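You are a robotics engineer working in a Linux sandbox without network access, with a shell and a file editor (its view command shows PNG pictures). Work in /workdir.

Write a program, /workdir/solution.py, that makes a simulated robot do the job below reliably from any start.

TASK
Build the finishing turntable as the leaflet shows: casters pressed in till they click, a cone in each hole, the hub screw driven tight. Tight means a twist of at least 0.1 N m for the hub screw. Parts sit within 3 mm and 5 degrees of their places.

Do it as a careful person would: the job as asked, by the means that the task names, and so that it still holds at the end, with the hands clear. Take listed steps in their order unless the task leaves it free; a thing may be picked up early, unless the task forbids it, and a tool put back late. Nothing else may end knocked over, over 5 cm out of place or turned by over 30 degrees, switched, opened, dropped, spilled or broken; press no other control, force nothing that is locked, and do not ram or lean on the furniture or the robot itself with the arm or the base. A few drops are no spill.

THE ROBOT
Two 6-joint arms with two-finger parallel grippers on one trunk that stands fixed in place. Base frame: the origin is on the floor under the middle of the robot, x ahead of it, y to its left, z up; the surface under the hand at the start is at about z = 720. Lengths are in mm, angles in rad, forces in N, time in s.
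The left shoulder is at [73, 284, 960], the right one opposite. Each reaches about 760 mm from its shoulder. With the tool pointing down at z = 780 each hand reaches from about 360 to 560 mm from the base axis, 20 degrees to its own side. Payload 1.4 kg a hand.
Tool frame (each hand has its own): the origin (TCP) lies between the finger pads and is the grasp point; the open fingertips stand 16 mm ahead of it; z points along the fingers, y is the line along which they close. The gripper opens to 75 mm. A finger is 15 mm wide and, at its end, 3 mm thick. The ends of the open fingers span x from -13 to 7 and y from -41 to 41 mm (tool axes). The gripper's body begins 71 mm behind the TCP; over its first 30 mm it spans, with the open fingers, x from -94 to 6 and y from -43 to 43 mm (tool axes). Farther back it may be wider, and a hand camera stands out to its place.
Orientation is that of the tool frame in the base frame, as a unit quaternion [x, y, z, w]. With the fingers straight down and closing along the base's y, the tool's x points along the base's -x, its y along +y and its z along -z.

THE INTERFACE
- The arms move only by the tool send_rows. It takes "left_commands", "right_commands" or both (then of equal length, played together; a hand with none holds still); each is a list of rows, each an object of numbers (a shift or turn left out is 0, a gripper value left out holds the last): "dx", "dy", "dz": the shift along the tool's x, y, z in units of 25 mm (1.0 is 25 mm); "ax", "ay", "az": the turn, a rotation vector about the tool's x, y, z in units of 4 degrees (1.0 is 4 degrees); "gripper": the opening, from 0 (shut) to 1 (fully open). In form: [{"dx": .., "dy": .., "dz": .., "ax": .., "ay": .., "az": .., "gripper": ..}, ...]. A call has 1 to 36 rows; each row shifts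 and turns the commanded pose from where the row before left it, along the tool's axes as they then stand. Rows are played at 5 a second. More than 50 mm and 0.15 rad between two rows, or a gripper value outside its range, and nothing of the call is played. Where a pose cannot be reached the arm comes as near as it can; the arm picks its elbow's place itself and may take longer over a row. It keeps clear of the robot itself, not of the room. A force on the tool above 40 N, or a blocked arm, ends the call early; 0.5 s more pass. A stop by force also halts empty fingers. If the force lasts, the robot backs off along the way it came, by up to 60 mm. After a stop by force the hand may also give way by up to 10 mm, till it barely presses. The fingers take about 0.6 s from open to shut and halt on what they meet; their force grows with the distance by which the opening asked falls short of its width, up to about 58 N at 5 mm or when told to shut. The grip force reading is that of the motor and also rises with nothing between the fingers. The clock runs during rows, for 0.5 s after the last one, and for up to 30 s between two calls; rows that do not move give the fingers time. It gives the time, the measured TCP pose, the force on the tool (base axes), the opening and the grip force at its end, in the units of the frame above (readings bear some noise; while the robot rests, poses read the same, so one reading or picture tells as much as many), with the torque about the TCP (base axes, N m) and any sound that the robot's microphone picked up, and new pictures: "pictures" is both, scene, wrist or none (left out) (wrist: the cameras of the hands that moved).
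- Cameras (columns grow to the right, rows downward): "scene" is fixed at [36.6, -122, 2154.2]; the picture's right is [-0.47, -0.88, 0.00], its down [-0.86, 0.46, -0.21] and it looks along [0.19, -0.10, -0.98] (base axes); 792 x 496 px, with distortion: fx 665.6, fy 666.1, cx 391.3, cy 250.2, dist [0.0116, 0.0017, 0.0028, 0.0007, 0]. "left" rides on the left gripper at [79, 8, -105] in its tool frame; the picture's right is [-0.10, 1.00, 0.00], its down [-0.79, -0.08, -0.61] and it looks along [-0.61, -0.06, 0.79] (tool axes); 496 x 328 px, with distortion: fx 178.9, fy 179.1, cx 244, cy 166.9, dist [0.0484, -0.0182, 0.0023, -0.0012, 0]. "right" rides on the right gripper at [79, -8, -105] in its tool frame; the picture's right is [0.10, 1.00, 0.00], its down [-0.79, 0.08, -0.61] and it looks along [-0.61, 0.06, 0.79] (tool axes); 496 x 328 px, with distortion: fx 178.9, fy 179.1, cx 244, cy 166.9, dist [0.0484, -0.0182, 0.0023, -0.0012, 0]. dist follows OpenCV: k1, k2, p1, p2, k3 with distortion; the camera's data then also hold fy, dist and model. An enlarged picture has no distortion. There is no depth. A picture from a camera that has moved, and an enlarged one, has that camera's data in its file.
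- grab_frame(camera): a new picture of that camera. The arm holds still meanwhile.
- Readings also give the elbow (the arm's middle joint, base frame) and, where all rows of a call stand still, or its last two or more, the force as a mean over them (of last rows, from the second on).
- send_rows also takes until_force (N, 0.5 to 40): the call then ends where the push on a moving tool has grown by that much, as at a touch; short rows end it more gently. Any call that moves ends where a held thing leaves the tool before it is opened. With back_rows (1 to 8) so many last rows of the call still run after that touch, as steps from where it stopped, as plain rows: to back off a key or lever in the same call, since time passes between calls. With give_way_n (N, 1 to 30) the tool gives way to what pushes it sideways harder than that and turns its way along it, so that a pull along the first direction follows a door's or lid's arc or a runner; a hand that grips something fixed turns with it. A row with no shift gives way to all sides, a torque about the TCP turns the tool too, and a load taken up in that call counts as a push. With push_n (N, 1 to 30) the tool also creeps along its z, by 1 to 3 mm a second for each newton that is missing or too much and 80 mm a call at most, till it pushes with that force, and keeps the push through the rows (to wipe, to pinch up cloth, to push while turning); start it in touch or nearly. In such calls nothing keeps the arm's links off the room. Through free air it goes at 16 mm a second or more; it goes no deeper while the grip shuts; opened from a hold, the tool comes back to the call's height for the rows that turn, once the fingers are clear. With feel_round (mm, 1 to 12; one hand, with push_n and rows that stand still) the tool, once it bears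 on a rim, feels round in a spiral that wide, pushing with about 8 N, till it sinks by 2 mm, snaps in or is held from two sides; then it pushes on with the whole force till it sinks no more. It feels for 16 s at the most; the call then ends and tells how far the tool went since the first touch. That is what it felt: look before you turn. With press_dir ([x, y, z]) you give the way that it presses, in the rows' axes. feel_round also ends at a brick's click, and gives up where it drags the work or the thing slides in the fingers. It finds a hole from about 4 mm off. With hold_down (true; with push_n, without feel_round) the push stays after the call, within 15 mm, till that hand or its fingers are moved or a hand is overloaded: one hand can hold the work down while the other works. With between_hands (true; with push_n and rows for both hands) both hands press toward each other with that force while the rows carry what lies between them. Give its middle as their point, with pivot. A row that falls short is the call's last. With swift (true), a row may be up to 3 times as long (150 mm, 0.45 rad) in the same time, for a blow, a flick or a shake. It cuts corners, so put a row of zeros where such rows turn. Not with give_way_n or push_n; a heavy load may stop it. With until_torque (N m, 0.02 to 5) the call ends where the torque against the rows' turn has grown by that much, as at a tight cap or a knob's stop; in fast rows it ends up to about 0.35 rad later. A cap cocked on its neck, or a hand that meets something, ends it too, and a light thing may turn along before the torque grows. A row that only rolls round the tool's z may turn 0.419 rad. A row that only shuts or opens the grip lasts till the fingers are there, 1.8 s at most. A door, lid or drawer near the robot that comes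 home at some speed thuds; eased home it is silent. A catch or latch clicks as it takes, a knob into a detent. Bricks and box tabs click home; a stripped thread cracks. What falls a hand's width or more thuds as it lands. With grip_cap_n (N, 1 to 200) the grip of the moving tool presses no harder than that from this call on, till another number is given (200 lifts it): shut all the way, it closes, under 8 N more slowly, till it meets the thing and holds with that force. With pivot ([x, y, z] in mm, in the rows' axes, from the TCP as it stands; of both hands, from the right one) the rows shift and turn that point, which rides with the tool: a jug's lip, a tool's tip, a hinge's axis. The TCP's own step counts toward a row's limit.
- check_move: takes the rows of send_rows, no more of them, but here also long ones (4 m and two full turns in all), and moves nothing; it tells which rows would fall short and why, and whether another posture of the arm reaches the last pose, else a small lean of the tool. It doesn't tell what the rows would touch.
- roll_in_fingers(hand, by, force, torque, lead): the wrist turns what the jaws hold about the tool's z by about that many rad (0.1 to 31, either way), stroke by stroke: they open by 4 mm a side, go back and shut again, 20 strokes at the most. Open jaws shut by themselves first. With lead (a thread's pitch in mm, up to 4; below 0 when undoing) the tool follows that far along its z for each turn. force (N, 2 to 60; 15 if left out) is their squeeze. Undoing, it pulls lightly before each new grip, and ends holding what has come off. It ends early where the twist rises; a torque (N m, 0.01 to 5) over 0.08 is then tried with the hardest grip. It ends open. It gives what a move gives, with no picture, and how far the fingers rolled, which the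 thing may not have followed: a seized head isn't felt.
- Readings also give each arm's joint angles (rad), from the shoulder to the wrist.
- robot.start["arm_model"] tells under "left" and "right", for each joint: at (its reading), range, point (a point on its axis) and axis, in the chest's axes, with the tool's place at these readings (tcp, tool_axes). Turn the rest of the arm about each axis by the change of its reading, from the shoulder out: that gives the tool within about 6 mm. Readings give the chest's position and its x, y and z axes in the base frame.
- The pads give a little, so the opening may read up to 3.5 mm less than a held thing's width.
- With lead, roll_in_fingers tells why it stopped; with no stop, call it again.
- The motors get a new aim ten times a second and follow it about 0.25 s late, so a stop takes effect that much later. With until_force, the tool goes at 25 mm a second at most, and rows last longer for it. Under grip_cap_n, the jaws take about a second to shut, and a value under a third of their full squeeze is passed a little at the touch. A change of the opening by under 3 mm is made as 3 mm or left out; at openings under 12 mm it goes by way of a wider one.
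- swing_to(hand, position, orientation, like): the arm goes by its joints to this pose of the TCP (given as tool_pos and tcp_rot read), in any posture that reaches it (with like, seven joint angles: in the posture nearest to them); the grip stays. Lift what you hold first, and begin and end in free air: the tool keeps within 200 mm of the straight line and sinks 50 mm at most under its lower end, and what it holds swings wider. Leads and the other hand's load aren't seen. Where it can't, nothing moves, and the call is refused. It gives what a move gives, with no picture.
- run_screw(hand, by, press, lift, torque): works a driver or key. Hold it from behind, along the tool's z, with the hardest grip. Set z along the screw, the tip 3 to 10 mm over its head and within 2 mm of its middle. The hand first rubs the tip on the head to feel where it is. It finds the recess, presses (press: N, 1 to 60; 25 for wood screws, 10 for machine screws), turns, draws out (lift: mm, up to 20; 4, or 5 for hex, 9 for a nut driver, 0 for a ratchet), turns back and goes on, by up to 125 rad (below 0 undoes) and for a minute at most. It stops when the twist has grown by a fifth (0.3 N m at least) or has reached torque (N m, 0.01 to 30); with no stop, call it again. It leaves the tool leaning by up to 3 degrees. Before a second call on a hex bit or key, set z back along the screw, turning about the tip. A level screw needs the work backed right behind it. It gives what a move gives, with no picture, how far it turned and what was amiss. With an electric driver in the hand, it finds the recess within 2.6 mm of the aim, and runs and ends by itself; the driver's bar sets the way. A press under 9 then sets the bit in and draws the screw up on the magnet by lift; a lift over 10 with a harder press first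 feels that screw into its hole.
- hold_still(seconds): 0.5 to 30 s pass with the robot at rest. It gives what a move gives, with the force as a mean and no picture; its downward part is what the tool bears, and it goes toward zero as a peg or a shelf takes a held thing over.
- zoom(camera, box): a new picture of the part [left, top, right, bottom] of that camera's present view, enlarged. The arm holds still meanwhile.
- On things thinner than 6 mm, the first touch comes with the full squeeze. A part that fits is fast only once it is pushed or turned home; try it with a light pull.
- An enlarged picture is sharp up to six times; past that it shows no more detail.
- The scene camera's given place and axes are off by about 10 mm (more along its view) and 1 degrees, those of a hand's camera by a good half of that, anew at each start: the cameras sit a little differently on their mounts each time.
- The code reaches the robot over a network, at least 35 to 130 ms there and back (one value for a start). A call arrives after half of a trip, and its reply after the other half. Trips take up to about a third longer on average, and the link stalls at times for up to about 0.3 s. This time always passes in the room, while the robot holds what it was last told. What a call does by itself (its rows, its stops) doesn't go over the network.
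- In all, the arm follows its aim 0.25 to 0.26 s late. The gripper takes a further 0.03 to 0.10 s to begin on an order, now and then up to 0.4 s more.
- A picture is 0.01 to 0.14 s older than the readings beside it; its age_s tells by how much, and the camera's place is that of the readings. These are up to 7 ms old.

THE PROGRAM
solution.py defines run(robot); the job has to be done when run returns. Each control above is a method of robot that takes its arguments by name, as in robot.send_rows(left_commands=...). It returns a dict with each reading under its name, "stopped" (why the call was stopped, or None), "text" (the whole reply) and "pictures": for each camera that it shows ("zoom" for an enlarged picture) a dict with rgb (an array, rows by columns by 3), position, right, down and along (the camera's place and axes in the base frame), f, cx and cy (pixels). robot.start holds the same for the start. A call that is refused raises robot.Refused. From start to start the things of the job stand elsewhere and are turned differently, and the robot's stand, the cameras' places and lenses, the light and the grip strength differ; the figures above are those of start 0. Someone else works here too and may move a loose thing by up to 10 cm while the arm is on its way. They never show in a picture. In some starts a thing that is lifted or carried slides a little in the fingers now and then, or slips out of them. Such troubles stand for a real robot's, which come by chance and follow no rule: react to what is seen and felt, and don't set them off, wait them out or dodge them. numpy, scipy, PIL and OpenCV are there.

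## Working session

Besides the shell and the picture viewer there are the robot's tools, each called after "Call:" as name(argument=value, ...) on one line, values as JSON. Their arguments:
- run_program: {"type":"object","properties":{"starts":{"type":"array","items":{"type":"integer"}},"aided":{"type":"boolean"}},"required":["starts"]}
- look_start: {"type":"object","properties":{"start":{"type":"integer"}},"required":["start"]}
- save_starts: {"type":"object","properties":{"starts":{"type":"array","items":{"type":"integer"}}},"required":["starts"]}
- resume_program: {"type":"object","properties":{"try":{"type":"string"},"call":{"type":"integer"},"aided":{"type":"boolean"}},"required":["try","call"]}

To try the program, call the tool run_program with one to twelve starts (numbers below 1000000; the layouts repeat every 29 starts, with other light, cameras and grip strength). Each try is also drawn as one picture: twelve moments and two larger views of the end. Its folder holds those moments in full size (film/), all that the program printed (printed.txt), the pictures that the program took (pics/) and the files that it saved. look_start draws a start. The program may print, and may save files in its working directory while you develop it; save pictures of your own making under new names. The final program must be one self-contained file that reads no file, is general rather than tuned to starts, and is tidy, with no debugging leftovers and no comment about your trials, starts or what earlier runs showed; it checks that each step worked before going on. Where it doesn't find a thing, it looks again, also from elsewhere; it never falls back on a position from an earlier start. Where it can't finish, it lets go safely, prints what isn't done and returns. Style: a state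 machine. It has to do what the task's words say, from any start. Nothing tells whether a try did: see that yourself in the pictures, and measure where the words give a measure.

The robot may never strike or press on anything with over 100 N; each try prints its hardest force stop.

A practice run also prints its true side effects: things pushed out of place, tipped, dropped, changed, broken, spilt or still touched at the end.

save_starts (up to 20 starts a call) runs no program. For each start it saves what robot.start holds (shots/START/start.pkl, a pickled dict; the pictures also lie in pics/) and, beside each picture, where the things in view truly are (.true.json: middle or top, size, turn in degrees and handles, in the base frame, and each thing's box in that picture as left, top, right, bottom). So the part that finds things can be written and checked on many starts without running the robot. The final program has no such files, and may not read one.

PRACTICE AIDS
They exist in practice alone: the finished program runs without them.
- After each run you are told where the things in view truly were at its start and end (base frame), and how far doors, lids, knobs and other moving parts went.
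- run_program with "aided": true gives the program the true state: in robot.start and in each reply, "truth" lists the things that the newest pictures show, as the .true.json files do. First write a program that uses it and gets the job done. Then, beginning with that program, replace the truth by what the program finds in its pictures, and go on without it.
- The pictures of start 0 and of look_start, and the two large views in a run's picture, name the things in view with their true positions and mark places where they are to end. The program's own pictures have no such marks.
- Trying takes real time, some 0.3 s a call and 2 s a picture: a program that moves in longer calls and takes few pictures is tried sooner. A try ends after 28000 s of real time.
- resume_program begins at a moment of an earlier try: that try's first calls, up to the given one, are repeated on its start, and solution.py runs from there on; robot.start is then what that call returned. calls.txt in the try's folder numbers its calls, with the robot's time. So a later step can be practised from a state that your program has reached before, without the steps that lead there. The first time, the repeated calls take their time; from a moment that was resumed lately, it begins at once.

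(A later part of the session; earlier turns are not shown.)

```bash
cd /workdir && cat src/h_scene.py src/i_parts.py
```

```text
# ---------------------------------------------------------------- what lies where

class Thing:
    """A shape at a pose; the agreement tells how well the pictures bore it out."""

    def __init__(self, shape, pose, agreement=1.0):
        self.shape, self.pose, self.agreement = shape, pose, agreement

    @property
    def middle(self):
        return carry(self.pose, self.shape.middle)[0]

    def hulls(self):
        return self.shape.hulls(self.pose)

    def distance(self, points):
        return self.shape.distance(carry(inverse(self.pose), points))


class Seat(Thing):
    """A part's place on a plate. Its foot lies at a point of the plate's axes, and meets the rim of its
    hole that much higher (entry); so much of the seated part is out of sight (buried)."""

    def __init__(self, scene, shape, plate, foot, entry, buried=0.0):
        self.scene, self.shape, self.plate, self.foot, self.entry, self.buried = scene, shape, plate, foot, entry, buried

    @property
    def pose(self):
        return self.scene.fixtures[self.plate].pose @ shift(*self.foot)

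    @property
    def mouth(self):
        """The part's pose as it meets the rim."""
        return self.pose @ shift(z=self.entry)

    def edges(self, view, T):
        edges = self.shape.edges(view, T)
        return edges[edges.points[:, 2] > self.buried - 0.1]

    def find(self, views):
        """The pose of the part at this seat, if views show one; both are in the seat's axes."""
        prior, reaches = spread_matrix(4, 3), (4.0, 2.5, 1.5, 1.0, 0.6)
        fit = fit_pose(self, np.eye(4), views, prior, reaches)
        if fit.support < 0.55:
            starts = shift(z=3 + self.buried) @ leaning(np.zeros((6, 3)), np.arange(0, 360, 60), 12) @ shift(z=-self.buried)
            askew = max((fit_pose(self, start, views, prior, reaches[1:]) for start in starts), key=lambda fit: fit.support)
            fit = askew if askew.support > fit.support + 0.08 else fit
        coloured = self.shape is not CONE or max(cone_votes(view, fit.pose) for view in views) > 0.3
        return fit.pose if coloured and fit.support > 0.35 else None

    def holds(self, pose):
        """Whether a part at a pose (in this seat's axes) sits in its place."""
        if pose is None:
            return False
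        return length(carry(pose, self.shape.middle) - self.shape.middle)[0] < (2.2 if self.shape is SCREW else 2.8) and tilt_of(pose) < 6


class Laden:
    """A plate with parts in its seats. All of them hide edges, and cones add their outlines."""

    def __init__(self, plate, seats):
        self.plate, self.seats = plate, seats

    def edges(self, view, T):
        hidden, parts = view.blank(), []

        def shown(edges, outside=0.0):
            _, uv, normal = edges.seen(view, T)
            return edges[hidden[view.index(uv + outside * normal)] == 0]

        standing = [(seat.shape.hulls(T @ shift(*seat.foot))[0], seat) for seat in self.seats]
        standing += [(hull, None) for hull in self.plate.hulls(T)[1:]]
        for hull, seat in sorted(standing, key=lambda pair: length(pair[0].mean(0) - view.eye)):
            if view.scale(hull).max() < 50:
                view.paint(hidden, [hull])
                if seat and seat.shape is CONE:
                    parts.append(shown(seat.edges(view, T @ shift(*seat.foot)).shifted(seat.foot), 2.0))
        return Edges.join(parts + [shown(self.plate.all_edges)])


class Raster:
    """A square grid over the table; rows run along x and columns along y."""

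    LOW, HIGH = np.array([100.0, -880.0]), np.array([900.0, 720.0])

    def __init__(self, cell):
        self.cell = cell
        self.shape = tuple(((self.HIGH - self.LOW) / cell).astype(int))

    def points(self, z):
        return grid(*[low + self.cell * np.arange(n) for low, n in zip(self.LOW, self.shape)], [z]).reshape(self.shape + (3,))

    def index(self, points):
        cells = np.clip(np.rint((points[..., :2] - self.LOW) / self.cell), 0, np.array(self.shape) - 1).astype(int)
        return cells[..., 0], cells[..., 1]

    def fill(self, image, points, value):
        corners = np.rint((points[:, 1::-1] - self.LOW[::-1]) / self.cell * 8).astype(np.int32)
        return cv2.fillConvexPoly(image, cv2.convexHull(corners), float(value), shift=3)

    def seen_from(self, view, image, z):
        """The image, laid out level at height z, as the view's camera would see it."""
        axes = np.array([[0, self.cell, self.LOW[0]], [self.cell, 0, self.LOW[1]], [0, 0, z]]) - np.outer(view.eye, [0, 0, 1])
        lens = np.array([[view.focal, 0, view.centre[0]], [0, view.focal, view.centre[1]], [0, 0, 1]])
        return cv2.warpPerspective(image, lens @ view.pose[:3, :3].T @ axes, view.rgb.shape[1::-1], flags=cv2.INTER_NEAREST)


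FINE, COARSE = Raster(1.0), Raster(4.0)


def disc(radius):
    return cv2.getStructuringElement(cv2.MORPH_ELLIPSE, (2 * int(round(radius)) + 1,) * 2)


def from_above(views, z, colour):
    """For each cell of the coarse raster at height z: how well it is seen, and the vote for a colour."""
    points = COARSE.points(z)
    seen, votes = np.zeros(COARSE.shape), np.zeros(COARSE.shape)
    for view in views:
        uv, scale = view.project(points), view.scale(points)
        weight = view.open_at(uv) * (scale < 50) * np.minimum(scale, 1.5) * unit(view.eye - points)[..., 2] ** 4
        seen += weight
        votes += weight * sample(view.colours()[..., colour].copy(), uv)
    return seen, votes / np.maximum(seen, 1e-9)


class Scene:
    """The wooden things and the driver (fixtures), the loose parts, and the parts already fitted."""

    SHELF, SHOULDER = ((-200, -600, 826), (184, 600, 915)), (60, 300, 60, 826, 1010)

    def __init__(self):
        self.fixtures, self.loose, self.fitted, self.arms = {}, [], [], {}
        self.ground = np.full(FINE.shape, TABLE, np.float32)
        self.crowded, self.clutter = np.zeros(COARSE.shape, bool), np.full(COARSE.shape, TABLE)
        self.littered, self.wall = self.crowded, Raster.LOW[1]

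    def distance(self, points, skip=()):
        """How far points are from everything but the things to skip; exact only up to 50 mm."""
        nearest = np.minimum.reduce([points[..., 2] - self.clutter[COARSE.index(points)], points[..., 1] - self.wall,
                                     box_distance(points, *self.SHELF), pillar_distance(abs(points), *self.SHOULDER)])
        low, high = points.reshape(-1, 3).min(0), points.reshape(-1, 3).max(0)
        for thing in [*self.fixtures.values(), *self.loose, *self.fitted, *self.arms.values()]:
            middle, reach = thing.middle, thing.shape.extent + 50
            if thing not in skip and box_distance(middle, low, high) < reach:
                close = ((points - middle) ** 2).sum(-1) < reach ** 2
                nearest[close] = np.minimum(nearest[close], thing.distance(points[close]))
        return nearest

    def set_fixture(self, shape, pose):
        self.fixtures.setdefault(shape, Thing(shape, pose)).pose = pose
        self.lay_ground()

    def remove(self, thing):
        self.loose = [part for part in self.loose if part is not thing]
        self.fixtures.pop(thing.shape, None)
        self.lay_ground()

    def lay_ground(self):
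        """Lay out the heights at which parts can rest."""
        self.ground[:] = TABLE
        for thing in sorted(self.fixtures.values(), key=lambda thing: thing.middle[2]):
            thing.shape.emboss(self.ground, thing.pose)

    def covered(self, things, margin):
        """The cells of the coarse raster that lie under these things or within a margin of them."""
        mask = np.zeros(COARSE.shape, np.uint8)
        for hull in (hull for thing in things for hull in thing.hulls()):
            COARSE.fill(mask, hull, 1)
        return cv2.dilate(mask, disc(margin / COARSE.cell)) > 0

    def map_clutter(self, views):
        """Mark as crowded all that is neither table nor kit: the floor, the wall, the leaflet and other kits.
        The deeper in such a patch, the taller it may be. Mark as littered all that isn't bare table."""
        littered = (from_above(views, TABLE + 8, BARE)[1] < 0.6) & ~self.covered(self.fixtures.values(), 16)
        self.littered = cv2.morphologyEx(littered.astype(np.uint8), cv2.MORPH_OPEN, np.ones((2, 2))) > 0
        seen, brown = from_above(views, TABLE + 5, BROWN)
        foreign = (((brown < 0.35) | (seen < 0.01)) & ~self.covered(self.fixtures.values(), 12)).astype(np.uint8)
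        broad = cv2.morphologyEx(foreign, cv2.MORPH_OPEN, disc(6))
        self.crowded = cv2.morphologyEx(broad, cv2.MORPH_CLOSE, disc(10)) > 0
        self.crowded &= ~self.covered(self.fixtures.values(), 12)
        near, far = COARSE.index(np.array([[290, 0], [560, 0]]))[0]
        standing = self.crowded.astype(np.uint8)
        standing[:near] = standing[near]
        depth = COARSE.cell * cv2.distanceTransform(standing, cv2.DIST_L2, 5)
        self.clutter = TABLE + np.minimum(45 * cv2.dilate(standing, disc(1)) + 2 * depth, 300)
        self.wall = COARSE.LOW[1] + COARSE.cell * np.median(standing[near:far].argmin(1)) - 20

    def has_room_near(self, point):
        return not self.crowded[COARSE.index(point + ring(70, 0, 8))].all()

    def free_spots(self, part, near, count):
        """Roomy spots on the table for a part, well spread, and the nearer to a point the better."""
        others = [thing for thing in [*self.fixtures.values(), *self.loose] if thing is not part]
        taken = self.crowded | self.covered(others, 0) | self.littered & ~self.covered([part], 12)
        room, apart = (COARSE.cell * cv2.distanceTransform((~mask).astype(np.uint8), cv2.DIST_L2, 5) for mask in (taken, self.crowded))
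        points = COARSE.points(TABLE)
        spare = np.minimum(room - part.shape.extent, apart - 120)
        fit = (spare > 0) & (points[..., 0] > 270) & (points[..., 0] < 600) & (abs(points[..., 1]) < 560)
        points, merit = points[fit], (np.minimum(spare, 60) - 0.08 * length(points - near))[fit]
        spots = []
        while len(points) and len(spots) < count:
            spots.append(points[merit.argmax(), :2])
            elsewhere = length(points[:, :2] - spots[-1]) > 90
            points, merit = points[elsewhere], merit[elsewhere]
        return np.array(spots).reshape(-1, 2)

    def ground_at(self, points):
        return self.ground[FINE.index(points)]

    def dropped(self, solid, spots):
        """Poses of a part let down onto the ground; a spot is its middle's x and y, its heading and its tilt."""
        poses = leaning(np.c_[spots[:, :2], np.zeros(len(spots))], spots[:, 2], spots[:, 3]) @ shift(z=-solid.height / 2)
        skin = carry(poses, solid.skin)
        poses[:, 2, 3] += (self.ground_at(skin) - skin[..., 2]).max(1)
        return poses

    def holes(self):
        plates = [thing for thing in self.fixtures.values() if isinstance(thing.shape, Plate)]
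        spots = [carry(t.pose, np.array([(x, y, 0) for x, y, *_ in [*t.shape.holes, *t.shape.pillars]])) for t in plates]
        return np.concatenate(spots + [np.zeros((0, 3))])[:, :2]
# ---------------------------------------------------------------- finding the small parts

class Evidence:
    """What one view says for and against a part at each pixel (in per cent), given the fixtures."""

    ODD = DARK + 1

    def __init__(self, view, scene):
        self.view = view
        plates = [thing for thing in scene.fixtures.values() if isinstance(thing.shape, Plate)]
        maps = view.colours([thing.hulls()[:1] for thing in plates])
        beside = cv2.blur(maps[..., YELLOW], (int(view.focal / 15),) * 2) > 0.12
        maps[..., YELLOW] = np.maximum(maps[..., YELLOW], maps[..., PALE] * beside)
        self.floor = np.full(view.rgb.shape[:2], TABLE, np.int16)
        for z in np.r_[np.arange(TABLE + 3, 800, 3), np.arange(800, min(view.eye[2] - 20, scene.ground.max()), 10)]:
            self.floor[FINE.seen_from(view, scene.ground, z) >= z] = z
        plain = np.maximum(maps[..., BARE], maps[..., WOOD] * (1 - maps[..., STEEL]) * (1 - maps[..., YELLOW]))
        self.votes = np.dstack([200 * maps[..., :self.ODD] - 100, 30 - 40 * plain]).astype(np.int8)
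        self.free = view.clear.copy()
        self.free[:2], self.free[-2:], self.free[:, :2], self.free[:, -2:] = 0, 0, 0, 0
        for thing in scene.fixtures.values():
            self.explain(thing.hulls()[1:] if thing in plates else thing.hulls(), 2.0)
        for thing in scene.fitted:
            self.explain(thing.hulls())

    def explain(self, hulls, margin=1.0):
        """Pixels within these outlines no longer speak for or against another part."""
        for hull in hulls:
            scale = self.view.scale(hull.mean(0))
            if scale < 50:
                self.free[cv2.dilate(self.view.paint(self.view.blank(), [hull]), disc(margin * scale)) > 0] = 0

    def sees(self, point, slack=0.0):
        uv = self.view.project(point)
        return bool(self.view.scale(point) < 50 and (uv > -slack).all() and (uv < self.view.size + slack).all())

    def worth(self, point):
        """How well this view shows a point."""
        row, column = self.view.index(self.view.project(point))
        shown = self.sees(point, -15 * self.view.scale(point)) and self.view.clear[row, column] and self.floor[row, column] < point[2] + 5
        return self.view.scale(point) * unit(self.view.eye - point)[2] * (1.0 if shown else 0.3)

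    def weigh(self, solid, poses):
        """The area (mm2) that speaks for each of many poses less that against it, and the area that tells."""
        view = self.view
        eyes = carry(inverse(poses), view.eye[None])[:, 0]
        back = unit(eyes - solid.middle)
        facing = back @ solid.normals.T
        local = carry(inverse(view.pose) @ poses, solid.points)
        uv = local[..., :2] * (view.focal / np.maximum(local[..., 2:], 1)) + view.centre
        row, column = view.index(uv)
        height = poses[:, 2, :3] @ solid.points.T + poses[:, 2, 3:]
        weight = np.maximum(facing, 0) * solid.areas_seen(eyes) * self.free[row, column] * (height > self.floor[row, column] - 2)
        votes = self.votes[row, column, solid.colours] / 100
        if solid.metal:
            mirrored = 2 * facing * (poses[:, 2, :3] @ solid.normals.T) - (poses[:, 2, :3] * back).sum(1)[:, None]
            dim, odd = (mirrored < 0.2) & (solid.colours != DARK), self.votes[row, column, self.ODD] / 100
            votes = np.where(dim, np.maximum(odd, 0.5 * votes) / 0.4, np.maximum(votes, 2 * odd - 0.9))
            weight = weight * np.where(dim, 0.4, 1)
        return (weight * votes).sum(-1), weight.sum(-1)

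    def seeds(self, colour):
        """Points on the ground under unexplained patches of a colour."""
        patches = ((self.votes[..., colour] > -20) & (self.free > 0)).astype(np.uint8)
        patches = cv2.morphologyEx(patches, cv2.MORPH_CLOSE, disc(1))
        count, labels, stats, middles = cv2.connectedComponentsWithStats(patches)
        for label in range(1, count):
            pixels = np.argwhere(labels == label)[:, ::-1] if stats[label, 4] >= 6 else None
            if pixels is None:
                continue
            points = self.view.at_height(pixels, self.floor[labels == label][:, None] + 12)
            area = len(pixels) / self.view.scale(points.mean(0)) ** 2
            if 20 < area < 3500:
                cells = np.unique(np.rint((points - points.mean(0))[:, :2] / 30), axis=0, return_inverse=True)[1].ravel()
                for cell in np.nonzero(np.bincount(cells) > len(points) * min(150 / area, 0.3))[0]:
                    yield points[cells == cell].mean(0)

    def halo(self, thing):
        """The share of a part's surroundings that has the part's colour too."""
        scale = self.view.scale(thing.middle)
        inside = self.view.paint(self.view.blank(), thing.hulls())
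        around = (cv2.dilate(inside, disc(6 * scale)) > cv2.dilate(inside, disc(2.5 * scale))) & (self.free > 0)
        return (self.votes[..., thing.shape.colour][around] > 0).sum(), around.sum()


class Guess(Thing):
    """A part's likeliest pose near a point. Its gain is the area that speaks for it, edges included,
    and its agreement that area's share of the whole."""

    RESTING, PROPPED = spread_matrix((0.3, 0.3, 15), (3, 3, 1)), spread_matrix(12, 3)

    def __init__(self, solid, seed, eye, scene, evidence):
        evidence = sorted((e for e in evidence if e.sees(seed, 10)), key=lambda e: -e.worth(seed))
        self.shape, self.scene, self.evidence, self.gain, self.agreement = solid, scene, evidence[:4], 0.0, 0.0
        level = np.ptp(scene.ground_at(seed + np.r_[ring(solid.extent / 2, 0, 12), ring(0.8 * solid.extent, 0, 20)])) < 2
        tilts = solid.rests if level else sorted({*solid.rests, *range(20, 180, 28)})
        turns = np.concatenate([grid([0] if tilt % 180 == 0 else range(0, 360, 30), [tilt]) for tilt in tilts])
        holes = scene.holes()
        starts = [np.array([*hole, 0, 0]) for hole in holes[length(holes - seed[:2]) < 25]]
        starts += [self.centred(seed, eye, 0, 0, [[0, 0, solid.height]])]
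        spots = np.array([self.centred(seed, eye, *turned, solid.bulk) for turned in turns] + starts)
        gains = self.rate(scene.dropped(solid, spots))[0]
        if gains.max() > -0.03 * solid.areas.sum():
            order = [k for k in np.argsort(-gains) if (gains[spots[:, 3] == spots[k, 3]] > gains[k]).sum() < 3]
            chosen = {*order[:6], *np.nonzero(spots[:, 3] % 180 == 0)[0]}
            _, fit, self.edge_gain = max((self.polish(spots[k], level) for k in chosen), key=lambda trial: trial[0])
            self.pose = fit.pose
            self.review()

    def centred(self, seed, eye, heading, tilt, mark):
        """The spot at which a part so turned has a mark (in its own axes) on the line from the eye to the seed."""
        pose = self.scene.dropped(self.shape, np.array([[*seed[:2], heading, tilt]]))[0]
        mark, middle = carry(pose, np.r_[mark, self.shape.middle])
        return np.r_[(seed + (eye - seed) * (mark - seed)[2] / (eye - seed)[2] + middle - mark)[:2], heading, tilt]

    def rate(self, poses):
        gain, area, total = np.zeros(len(poses)), np.zeros(len(poses)), 1e-9
        for evidence in self.evidence:
            weight = min(evidence.view.scale(place(poses[0])), 3.0)
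            more, seen = evidence.weigh(self.shape, poses)
            gain, area, total = gain + weight * more, area + weight * seen, total + weight
        resting = abs(tilt_of(poses)[:, None] - self.shape.rests).min(1) < 2
        return (gain - np.where(resting, 0, 0.06) * area) / total, area / total

    def polish(self, spot, level):
        """Improve a spot by colour and then by edges; gives the gain, the fit and the edges' part of the gain."""
        moves = np.r_[np.zeros((1, 4)), np.diag([1, 1, 4, 0 if level else 3]), np.diag([-1, -1, -4, 0 if level else -3])]
        for size in (4, 4, 4, 2, 2, 2, 1, 1, 1):
            gains = self.rate(self.scene.dropped(self.shape, spot + size * moves))[0]
            spot = spot + size * moves[gains.argmax()]
        prior = self.RESTING if spot[3] in self.shape.rests else self.PROPPED
        fit = fit_pose(self.shape, self.scene.dropped(self.shape, spot[None])[0], [e.view for e in self.evidence[:2]], prior,
                       (2.5, 1.5, 1.0))
        edge_gain = 5 * fit.count * (fit.support - 0.35)
        return self.rate(fit.pose[None])[0][0] + edge_gain, fit, edge_gain

    def review(self):
        (gain,), (area,) = self.rate(self.pose[None])
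        alike, around = np.sum([evidence.halo(self) for evidence in self.evidence] + [(0, 1)], 0)
        self.gain = gain + min(self.edge_gain, max(gain, 0)) - area * 1.5 * max(alike / around - 0.1, 0)
        self.agreement = self.gain / (area + 0.015 * self.shape.areas.sum())


def relocate(scene, part, view, span=9.0):
    """Fit a part anew in a view that may show it some millimetres off. Gives its pose, or None if
    neither colour nor edges bear it out; a part that is mostly hidden keeps its pose."""
    evidence, solid = Evidence(view, scene), part.shape
    across = np.linspace(-span, span, 15)
    offsets = grid(across, across, [0]) @ view.pose[:3, :3].T
    poses = shift(*offsets.T) @ part.pose
    gain, area = evidence.weigh(solid, poses)
    whole = solid.areas.sum() / 4
    merit = gain / whole + edge_score(solid.edges(view, part.pose), poses, view, 1.0) - 0.1 * (length(offsets) / span) ** 2
    if np.median(area) < 0.25 * whole:
        return part.pose
    fit = fit_pose(solid, poses[merit.argmax()], [view], spread_matrix((1, 1, 8), (3, 3, 1.5)), (1.8, 1.2, 0.8, 0.6), part.pose)
    (gain,), (area,) = evidence.weigh(solid, fit.pose[None])
    borne_out = fit.support > 0.42 or gain > -0.2 * area and fit.support > 0.55 * min(area / whole, 0.6)
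    return fit.pose if borne_out or area < 0.3 * whole else None


def find_parts(scene, evidence, wanted, near, radius, least):
    """The parts that best explain the views with at least that agreement, at most so many of each kind as wanted."""
    guesses, found = [], []
    for colour in {solid.colour for solid in wanted}:
        seeds = []
        for seed, eye in ((seed, e.view.eye) for e in evidence for seed in e.seeds(colour)):
            if length((seed - near)[:2]) < radius and not scene.crowded[COARSE.index(seed)] \
                    and all(length((seed - other)[:2]) > 9 for other, its_eye in seeds if len(evidence) > 2 or (eye == its_eye).all()):
                seeds.append((seed, eye))
                guesses += [Guess(solid, seed, eye, scene, evidence) for solid in wanted if solid.colour == colour]
    while True:
        guesses = [guess for guess in guesses
                   if guess.agreement > least and wanted[guess.shape] > sum(part.shape is guess.shape for part in found)]
        if not guesses:
            return found
        best = max(guesses, key=lambda guess: guess.gain * guess.agreement)
        found.append(best)
        for one in best.evidence:
            one.explain(best.hulls())
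        guesses = [guess for guess in guesses if best.distance(guess.middle[None])[0] > 3]
        for guess in guesses:
            if length(guess.middle - best.middle) < 80:
                guess.review()
```

```bash
cd /workdir && cat src/l_cell.py src/g_arm.py
```

```text
# ---------------------------------------------------------------- the robot at its table

class Cell:
    """Both arms and all that they know of the table."""

    STATIONS = ((300, 380, -3), (420, 300, 8), (500, 380, 20), (500, 130, 20), (390, 80, 13), (300, 150, -2))
    STATION_HEIGHT, TILES = 1005, ((28, 0, 244, 143), (244, 0, 460, 143))
    HOLED = (BASE, PLATTER, CASTER_TRAY, CONE_TRAY)
    MOUNTED, REACH = TABLE + 35, 780

    def __init__(self, robot):
        start = robot.start
        self.scene = Scene()
        self.calibration = Calibration({hand: inverse(read_pose(start, hand)) @ picture_pose(start["pictures"][hand])
                                        for hand in SIDES})
        self.arms = {hand: Hand(robot, hand, self.calibration, self.scene) for hand in SIDES}
        self.survey = []

    def other(self, arm):
        return self.arms["left" if arm.hand == "right" else "right"]

    def make_way(self, arm):
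        """Park the other arm unless it holds something, and tell the scene where to reckon with the arms."""
        other = self.other(arm)
        if not other.held:
            arm.note_place(arm.q)
            other.park()
        arm.note_place(arm.parked)
        other.note_place(other.q if other.held else other.parked)

    def view_of(self, arm, target, distance, radius, opening=None, **wishes):
        """A picture of a point from a well-chosen place, or None if the arm has none."""
        self.make_way(arm)
        for q in islice(arm.viewpoints(target, distance, **wishes), 4):
            try:
                arm.travel(q, opening)
            except NoWay:
                continue
            return arm.look(target, radius)
        return None

    def sight(self, target, distance, radius, **wishes):
        """A picture of a point by the nearest empty hand that gets one."""
        arms = sorted((arm for arm in self.arms.values() if not arm.held), key=lambda arm: length(target - shoulder(arm.side)))
        for arm, eased_wishes in [(arm, more) for more in ({}, {"margin": 12}) for arm in arms]:
            view = self.view_of(arm, target, distance, radius, **{**wishes, **eased_wishes})
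            if view:
                return view
        raise NoWay(f"no camera gets a sight of {target.round()}")

    # ------------------------------------------------------------ the first look round

    def sweep(self, height):
        """Pictures of the whole table from high above it."""
        views = []
        for arm in self.arms.values():
            self.make_way(arm)
            for x, y, pitch in self.STATIONS:
                pose = hand_pose([x, y * arm.side, self.STATION_HEIGHT + height], 0, pitch)
                arm.follow(arm.between(arm.q, joints_for(arm.side, pose)), arm.FULL_OPENING)
                views += [arm.picture(tile) for tile in self.TILES]
            arm.follow(arm.between(arm.q, arm.parked))
        return views

    def calibrate(self, views):
        """Learn the arms' errors from the plates that these views show, and place those plates in the scene."""
        calibration = self.calibration
        self.survey += views
        for view in views:
            calibration.locate(view)
            holes = find_holes(view, TABLE + 18)
            for plate in self.HOLED:
                fit = find_plate(plate, view, holes, TABLE)
                if fit:
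                    calibration.add(view, plate, fit)
        calibration.solve()
        for view in self.survey:
            calibration.locate(view)
        for plate, spot in calibration.latest.items():
            self.scene.set_fixture(plate, calibration.spots[spot])

    def place_fixtures(self):
        """Find the trays and the driver in the survey, and map what else stands about."""
        scene = self.scene
        for tray in (CASTER_TRAY, CONE_TRAY, HUB_TRAY):
            if tray not in self.calibration.latest:
                scene.fixtures.pop(tray, None)
                fit = find_outline(tray, self.survey, scene.covered(scene.fixtures.values(), 4), TABLE, range(0, 180, 5))
                if fit and fit.support > 0.35:
                    scene.set_fixture(tray, fit.pose)
        for shape, pose in zip((BLOCK, DRIVER), find_driver(self.survey) or ()):
            scene.set_fixture(shape, pose)
        scene.map_clutter(self.survey)

    def study_base(self):
        """Look at the base with both hands from several sides, which ties the arms to each other."""
        for arm in self.arms.values():
            views = []
            for slant, opening in ((30, 42), (30, 20), (45, 68), (10, 75)):
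                target = self.scene.fixtures[BASE].middle
                view = self.view_of(arm, target, 320, 125, opening, slant=slant, unlike=views, margin=60)
                views += [view] if view else []
            self.calibration.find_fingers(arm.hand, views)
            self.calibrate(views)

    # ------------------------------------------------------------ keeping up with things

    def level_of(self, plate):
        return self.MOUNTED if self.scene.fixtures[plate].pose[2, 3] > (TABLE + self.MOUNTED) / 2 else TABLE

    def place_plate(self, plate, pose):
        """Note a plate's pose; the base stays under a mounted platter."""
        self.scene.set_fixture(plate, pose)
        if self.level_of(plate) == self.MOUNTED:
            self.scene.set_fixture(BASE, placed(self.scene.fixtures[BASE].pose, [*place(pose)[:2], TABLE]))

    def fit_plate(self, plate, view, span, spin=6, pose=None):
        """A plate's fit in a view, up to a span (mm) from a pose or from where it was. The base may have spun that
        far (degrees), and the platter by any angle."""
        pose = self.scene.fixtures[plate].pose if pose is None else pose
        seats = [seat for seat in self.scene.fitted if seat.plate is plate]
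        view = view.without([hull for arm in self.arms.values() if arm.held and arm.hand != view.hand
                             for hull in arm.held.shape.hulls(arm.pose @ arm.held.pose) + FINGERS.hulls(arm.pose, arm.opening)])

        def fitted(shape, start, view):
            level = leaning([*place(start)[:2], self.level_of(plate)], np.degrees(np.arctan2(start[1, 0], start[0, 0])), 0)
            return fit_pose(shape, start, [view], spread_matrix((0.5, 0.5, 3), (3, 3, 2)), (2.5, 1.5, 1.0, 0.6), level)

        if plate is PLATTER:
            bare = view.without_yellow()
            filled = [any(np.allclose(seat.foot[:2], hole) for seat in seats) for hole in PLATTER.holes]
            start = turn_platter(view, fitted(PLATTER_RIM, next(likely_poses(PLATTER_RIM, bare, pose, span, 0)), bare).pose, filled)
        else:
            start = next(likely_poses(Laden(plate, seats), view, pose, span, spin))
        return fitted(Laden(plate, seats), start, view)

    def track(self, plate, view, span=5.0, spin=6):
        """Follow a plate in a view; tells whether it was there. Its edges show less well from low down."""
        fit = self.fit_plate(plate, view, span, spin)
        there = fit.support > np.interp(unit(view.eye - place(fit.pose))[2], (0.4, 0.65), (0.36, 0.5))
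        if there:
            self.place_plate(plate, fit.pose)
        return there

    def relate_platter(self, arm, height):
        """Place the base by how the other hand sees it lie to the held platter, which rests that high above it."""
        own = arm.pose @ arm.held.pose
        view = self.other(arm).look(place(own) - [0, 0, 20], 130)
        base = self.fit_plate(BASE, view, 6)
        view = view.without(FINGERS.hulls(arm.pose, arm.opening) + PLATTER.hulls(own)[1:])
        seen = fit_pose(PLATTER, placed(own, [*place(own)[:2], base.pose[2, 3] + height]), [view],
                        spread_matrix((0.5, 0.5, 3), (5, 5, 0.2)), (7.0, 4.0, 2.5, 1.5, 1.0))
        if min(base.support, seen.support) > 0.35:
            self.place_plate(BASE, shift(*place(own) - place(seen.pose)) @ base.pose)

    def search_plate(self, plate, view):
        """A plate's best fit in a view, however far it has been moved."""
        shape, spin = (PLATTER_RIM, 0) if plate is PLATTER else (plate, 36)
        starts = islice(likely_poses(shape, view, self.scene.fixtures[plate].pose, 130, spin, 22), 5)
        return max((self.fit_plate(plate, view, 6, 6, start) for start in starts), key=lambda fit: fit.support * min(fit.in_sight, 0.6))

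    def refind(self, plate):
        """Look for a plate that is no longer where it was."""
        views = []
        for _ in range(3):
            views.append(self.sight(self.scene.fixtures[plate].middle, 330, 230, slant=15, unlike=views, apart=25, margin=50))
            fit = self.search_plate(plate, views[-1])
            if fit.support > 0.5 and fit.in_sight > 0.4:
                return self.place_plate(plate, fit.pose)
        raise Trouble(f"the {plate.name} isn't to be seen near its last place")

    def refind_driver(self):
        views = []
        for _ in range(2):
            views.append(self.sight(self.scene.fixtures[BLOCK].middle, 380, 230, slant=40, unlike=views, margin=70,
                                    skip=[self.scene.fixtures[BLOCK], self.scene.fixtures[DRIVER]]))
        for shape, pose in zip((BLOCK, DRIVER), find_driver(views) or ()):
            self.scene.set_fixture(shape, pose)

    def notice(self, views, wanted, near, radius, least=0.36):
        """Find the loose parts that views show round a point, in place of those known there."""
        scene = self.scene
        found = find_parts(scene, [Evidence(view, scene) for view in views], wanted, near, radius, least)
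        found = [part for part in found if min(length(part.middle - shoulder(side)) for side in SIDES.values()) < self.REACH]
        scene.loose = [part for part in scene.loose if length((part.middle - near)[:2]) > 0.7 * radius
                       and all(new.distance(part.middle[None])[0] > 5 for new in found)]
        scene.loose += [Thing(part.shape, part.pose, part.agreement) for part in found]

    def follow_part(self, arm, part):
        """Fit a part anew in a picture by the hand that is about to take it."""
        if part.shape is PLATTER:
            there = self.track(PLATTER, arm.look(part.middle, 110), 8)
        else:
            pose = relocate(self.scene, part, arm.look(part.middle, 0.65 * part.shape.extent + 14))
            there = pose is not None
            part.pose = pose if there else part.pose
        if not there:
            raise Trouble(f"the {part.shape.name} isn't under the hand")

    def look_into(self, seats):
        """For some seats of one plate: the part, if any, that pictures from two sides show at each, as a pose in the seat's axes."""
        plate, single, wide, sights = seats[0].plate, len(seats) == 1, [], []
        for _ in range(2):
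            middle = np.mean([seat.middle for seat in seats], 0)
            wide.append(self.sight(middle, 190 if single else 270, 120, slant=32, unlike=wide, apart=50, skip=seats))
            if not self.track(plate, wide[-1], 8, 12):
                self.refind(plate)
                raise Trouble(f"the {plate.name} had moved")
            view = self.arms[wide[-1].hand].look(seats[0].middle, 36) if single else wide[-1]
            sights.append([view.from_frame(seat.pose) for seat in seats])
        return [seat.find(views) for seat, views in zip(seats, zip(*sights))]
# ---------------------------------------------------------------- moving an arm

class Trouble(Exception):
    """A step didn't work out; the text says what was seen or felt."""


class NoWay(Trouble):
    """A move wasn't begun, as there is no way for it."""


def read_pose(reply, hand):
    T = placed(np.eye(4), reply[f"{hand}_tool_pos"])
    T[:3, :3] = Rotation.from_quat(reply[f"{hand}_tcp_rot"]).as_matrix()
    return T


def row_between(A, B):
    """The row that takes the commanded pose from A to B."""
    step = step_between(np.eye(4), inverse(A) @ B)
    return dict(zip(("ax", "ay", "az", "dx", "dy", "dz"), np.r_[np.degrees(step[:3]) / 4, step[3:] / 25].tolist()))


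def eased(span):
    """Fractions of a move that starts and ends gently; span is its length in full-speed rows."""
    count = int(np.ceil(max(1.5 * span, 2.2 * np.sqrt(span), 1)))
    return (1 - np.cos(np.pi * np.arange(1, count + 1) / count)) / 2


def straight(A, B, pace=40.0):
    """Poses, one to a row, on the straight way from A to B."""
    step = step_between(A, B)
    return np.array([nudged(A, part * step) for part in eased(max(length(step[3:]) / pace, length(step[:3]) / 0.12))])


class Arm:
    """One arm. Friction leaves each joint short of its order by a lag, and a force on the tool bends
    the soft joints; the orders make up for both."""

    LEAST_LAG = np.array([0.008, 0.0055, 0.008, 0.011, 0.013, 0.0125])
    LAG_BY_TORQUE = np.array([0, 0.0018, 0.0012, 0.0045, 0.010, 0])
    DROOP = np.array([0, 0.00055, 0.0002, 0, 0, 0])
    STIFFNESS = np.array([100.0, 100.0, 115.0, 13.0, 13.0, 13.0])
    FULL_OPENING = 75.0
    LIFT, STEERING = 1, [1, 3, 4]

    def __init__(self, robot, hand, calibration):
        self.robot, self.hand, self.side, self.calibration = robot, hand, SIDES[hand], calibration
        self.lens = robot.start["pictures"][hand]
        self.held, self.sounds = None, []
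        self.read(robot.start)
        self.order, self.anchored = self.q, False

    def read(self, reply):
        self.reply = reply
        self.q = np.delete(reply[f"{self.hand}_joint angles"], 2)
        self.opening = reply[f"{self.hand}_grip_width"]
        self.sounds += [reply["heard"]] if reply.get("heard") else []

    def jacobian(self, q, point):
        """How a point (tool axes) turns and shifts with each joint, one joint to a row."""
        points, axes, tool = joint_frames(self.side, q)
        return np.concatenate([axes, np.cross(axes, carry(tool, np.array([point], float)) - points)], -1)

    def torques(self, q, force, point):
        """Joint torques (N m) that exert a force (base axes) at a point (tool axes)."""
        return 1e-3 * self.jacobian(q, point)[..., 3:] @ force

    def bearing(self, q):
        """Joint torques that bear the held thing."""
        return self.torques(q, [0, 0, self.held.shape.weight], self.held.middle) if self.held else np.zeros(6)

    def strain(self, q):
        """How far the orders must lie from the joints to hold them still, and by how much friction makes them lag."""
        weight, bearing = gravity_torques(*joint_frames(self.side, q)), self.bearing(q)
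        return bearing / self.STIFFNESS - self.DROOP * weight, self.LEAST_LAG + self.LAG_BY_TORQUE * abs(weight - bearing)

    def sag(self, q):
        return -self.calibration.values[self.hand][6:12] * self.bearing(q)

    def play(self, q):
        return np.tanh((self.order - q - self.strain(q)[0]) / 0.004)

    def tool(self, q, play=0.0):
        return self.calibration.tool(self.hand, q + self.sag(q), play)

    @property
    def pose(self):
        return self.tool(self.q, self.play(self.q))

    def joints(self, T):
        q = self.calibration.joints(self.hand, T)
        return q - self.sag(q)

    def swing(self, q):
        T = forward(self.side, q)
        self.read(self.robot.swing_to(hand=self.hand, position=place(T).tolist(), like=np.insert(q, 2, 0).tolist(),
                                      orientation=Rotation.from_matrix(T[:3, :3]).as_quat().tolist()))
        self.order, self.anchored = q, True

    def reorder(self, order):
        """Give a nearby order outright. Rows only shift the last command, which strays from the orders
        after a stop and when the arm is nearly straight."""
        try:
            self.swing(np.clip(order, JOINT_LOW, JOINT_HIGH))
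        except self.robot.Refused:
            self.anchored = True
            self.send([order] * 2)

    def anchor(self):
        if not self.anchored:
            self.reorder(self.order)

    def rows(self, orders):
        rows, last = [], self.order
        for order in orders:
            step = step_between(forward(self.side, last), forward(self.side, order))
            count = int(max(length(step[3:]) / 47, length(step[:3]) / 0.143)) + 1
            poses = forward(self.side, np.linspace(last, order, count + 1))
            rows += [row_between(A, B) for A, B in zip(poses, poses[1:])]
            last = order
        return rows

    def send(self, orders, opening=None):
        """Play joint orders, one to a row."""
        orders = np.clip(orders, JOINT_LOW, JOINT_HIGH)
        rows = self.rows(orders)
        if opening is not None:
            rows[0]["gripper"] = float(np.clip(opening / self.FULL_OPENING, 0, 1))
        for first in range(0, len(rows), 36):
            self.read(self.robot.send_rows(**{f"{self.hand}_commands": rows[first:first + 36]}))
            reasons = [value for key, value in self.reply.items() if value and (key == "stopped" or "out of reach" in key)]
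            if reasons:
                self.order, self.anchored = self.q + self.strain(self.q)[0], False
                raise Trouble(f"the {self.hand} arm was stopped: {reasons[0]}")
        self.order = orders[-1]

    def orders_along(self, path):
        """Orders that take the joints truly along a path of joint angles."""
        slack, first = self.calibration.slack(self.hand), self.strain(self.q)[0]
        held, order, orders = self.q - slack * self.play(self.q), self.order - first, []
        for q, strain, lag in zip(path, *self.strain(np.array(path))):
            moving, sense = abs(q - held) > 0.0006, np.sign(q - held)
            if not orders:
                orders.append(np.where(moving, held + 0.8 * (lag + slack) * sense, order) + first)
            order, held = np.where(moving, q + (lag + slack) * sense, order), np.where(moving, q, held)
            orders.append(order + strain)
        return orders

    def follow(self, path, opening=None, still=2):
        self.anchor()
        orders = self.orders_along(path)
        self.send(orders + orders[-1:] * still, opening)

    def move(self, T, pace=40.0, opening=None, still=2):
        poses = straight(self.pose, T, pace)
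        path = self.joints(poses).clip(JOINT_LOW, JOINT_HIGH)
        if length(place(self.tool(path)) - place(poses)).max() > 5:
            raise NoWay(f"the {self.hand} arm doesn't reach far enough")
        self.follow(path, opening, still)

    def rest(self, rows=1, opening=None):
        self.anchor()
        self.send([self.order] * rows, opening)

    def relax(self):
        """Take the strain out of the joints where they stand."""
        self.reorder(self.q + self.strain(self.q)[0])

    def creep(self, step, rows=1, share=1.0):
        """Move some joints by a small step, allowing for a share of their lag, or for as much as they are
        already taut. The other joints are eased, so that friction holds them."""
        self.anchor()
        strain, lag = self.strain(self.q)
        gap, sense = self.order - self.q - strain, np.sign(step)
        taut = sense * (gap * sense).clip(share * lag, 2.2 * lag) + self.calibration.slack(self.hand) * (sense - self.play(self.q))
        start = self.q + strain + np.where(sense == 0, gap.clip(-0.5 * lag, 0.5 * lag), taut)
        self.send(start + np.outer(np.r_[np.linspace(0, 1, rows + 1)[rows < 2:], 1, 1], step))

    def steer(self, target, point, tolerances, rounds=5):
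        """Bring a point of the tool to a target by the shoulder's lift and two joints of the wrist,
        till the share of each is within its tolerance (mm)."""
        for _ in range(rounds):
            J, step = self.jacobian(self.q, point)[self.STEERING, 3:], np.zeros(6)
            needed = np.linalg.solve(J @ J.T + 100 * np.eye(3), J @ (target - place(self.pose @ shift(*point))))
            step[self.STEERING] = np.where(abs(needed) * length(J) > tolerances, needed.clip(-0.04, 0.04), 0)
            if not step.any():
                break
            self.creep(step, share=0.7)

    def sinking(self, point):
        """The way that a point of the tool goes for each mm that the shoulder alone sinks it, and the shoulder's turn for that."""
        way = self.jacobian(self.q, point)[self.LIFT, 3:]
        return way / -way[2], 1 / -way[2]

    def sink(self, point, depth, beyond=0.0, rows=4):
        """Lower a point of the tool by the shoulder alone, which keeps truly to its arc, and turn it that much (rad) beyond."""
        self.creep(np.eye(6)[self.LIFT] * (self.sinking(point)[1] * depth + beyond), rows)

    def press(self, force, point, seconds=1.0):
        """Push with a force (base axes) at a point of the tool that already bears on something."""
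        strain = self.torques(self.q, np.array(force, float), point) / self.STIFFNESS
        self.send(self.order + np.outer(np.r_[eased(5 * seconds / 1.5), 1], strain))

    def look(self, target, radius):
        """An enlarged picture of the surroundings of a point."""
        camera = self.pose @ inverse(self.calibration.tool_in_camera(self.hand))
        local = carry(inverse(camera), np.array([target], float))[0]
        size = np.array(self.lens["rgb"].shape[1::-1])
        half = np.clip(self.lens["f"] * radius / local[2], size[1] / 12, size[1] / 2) * size / size[1]
        middle = np.clip(local[:2] / local[2] * self.lens["f"] + [self.lens["cx"], self.lens["cy"]], half, size - half)
        return self.picture(np.r_[middle - half, middle + half])

    def picture(self, box):
        picture = self.robot.zoom(camera=self.hand, box=[float(edge) for edge in box])["pictures"]["zoom"]
        shown = picture_pose(picture) @ inverse(self.calibration.nominal[self.hand])
        q = self.q if length(place(shown) - place(forward(self.side, self.q))) < 1.5 else joints_for(self.side, shown)
        view = View(picture, self.hand, q + self.sag(q), self.play(q), self.opening)
        self.calibration.locate(view)
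        return view
```

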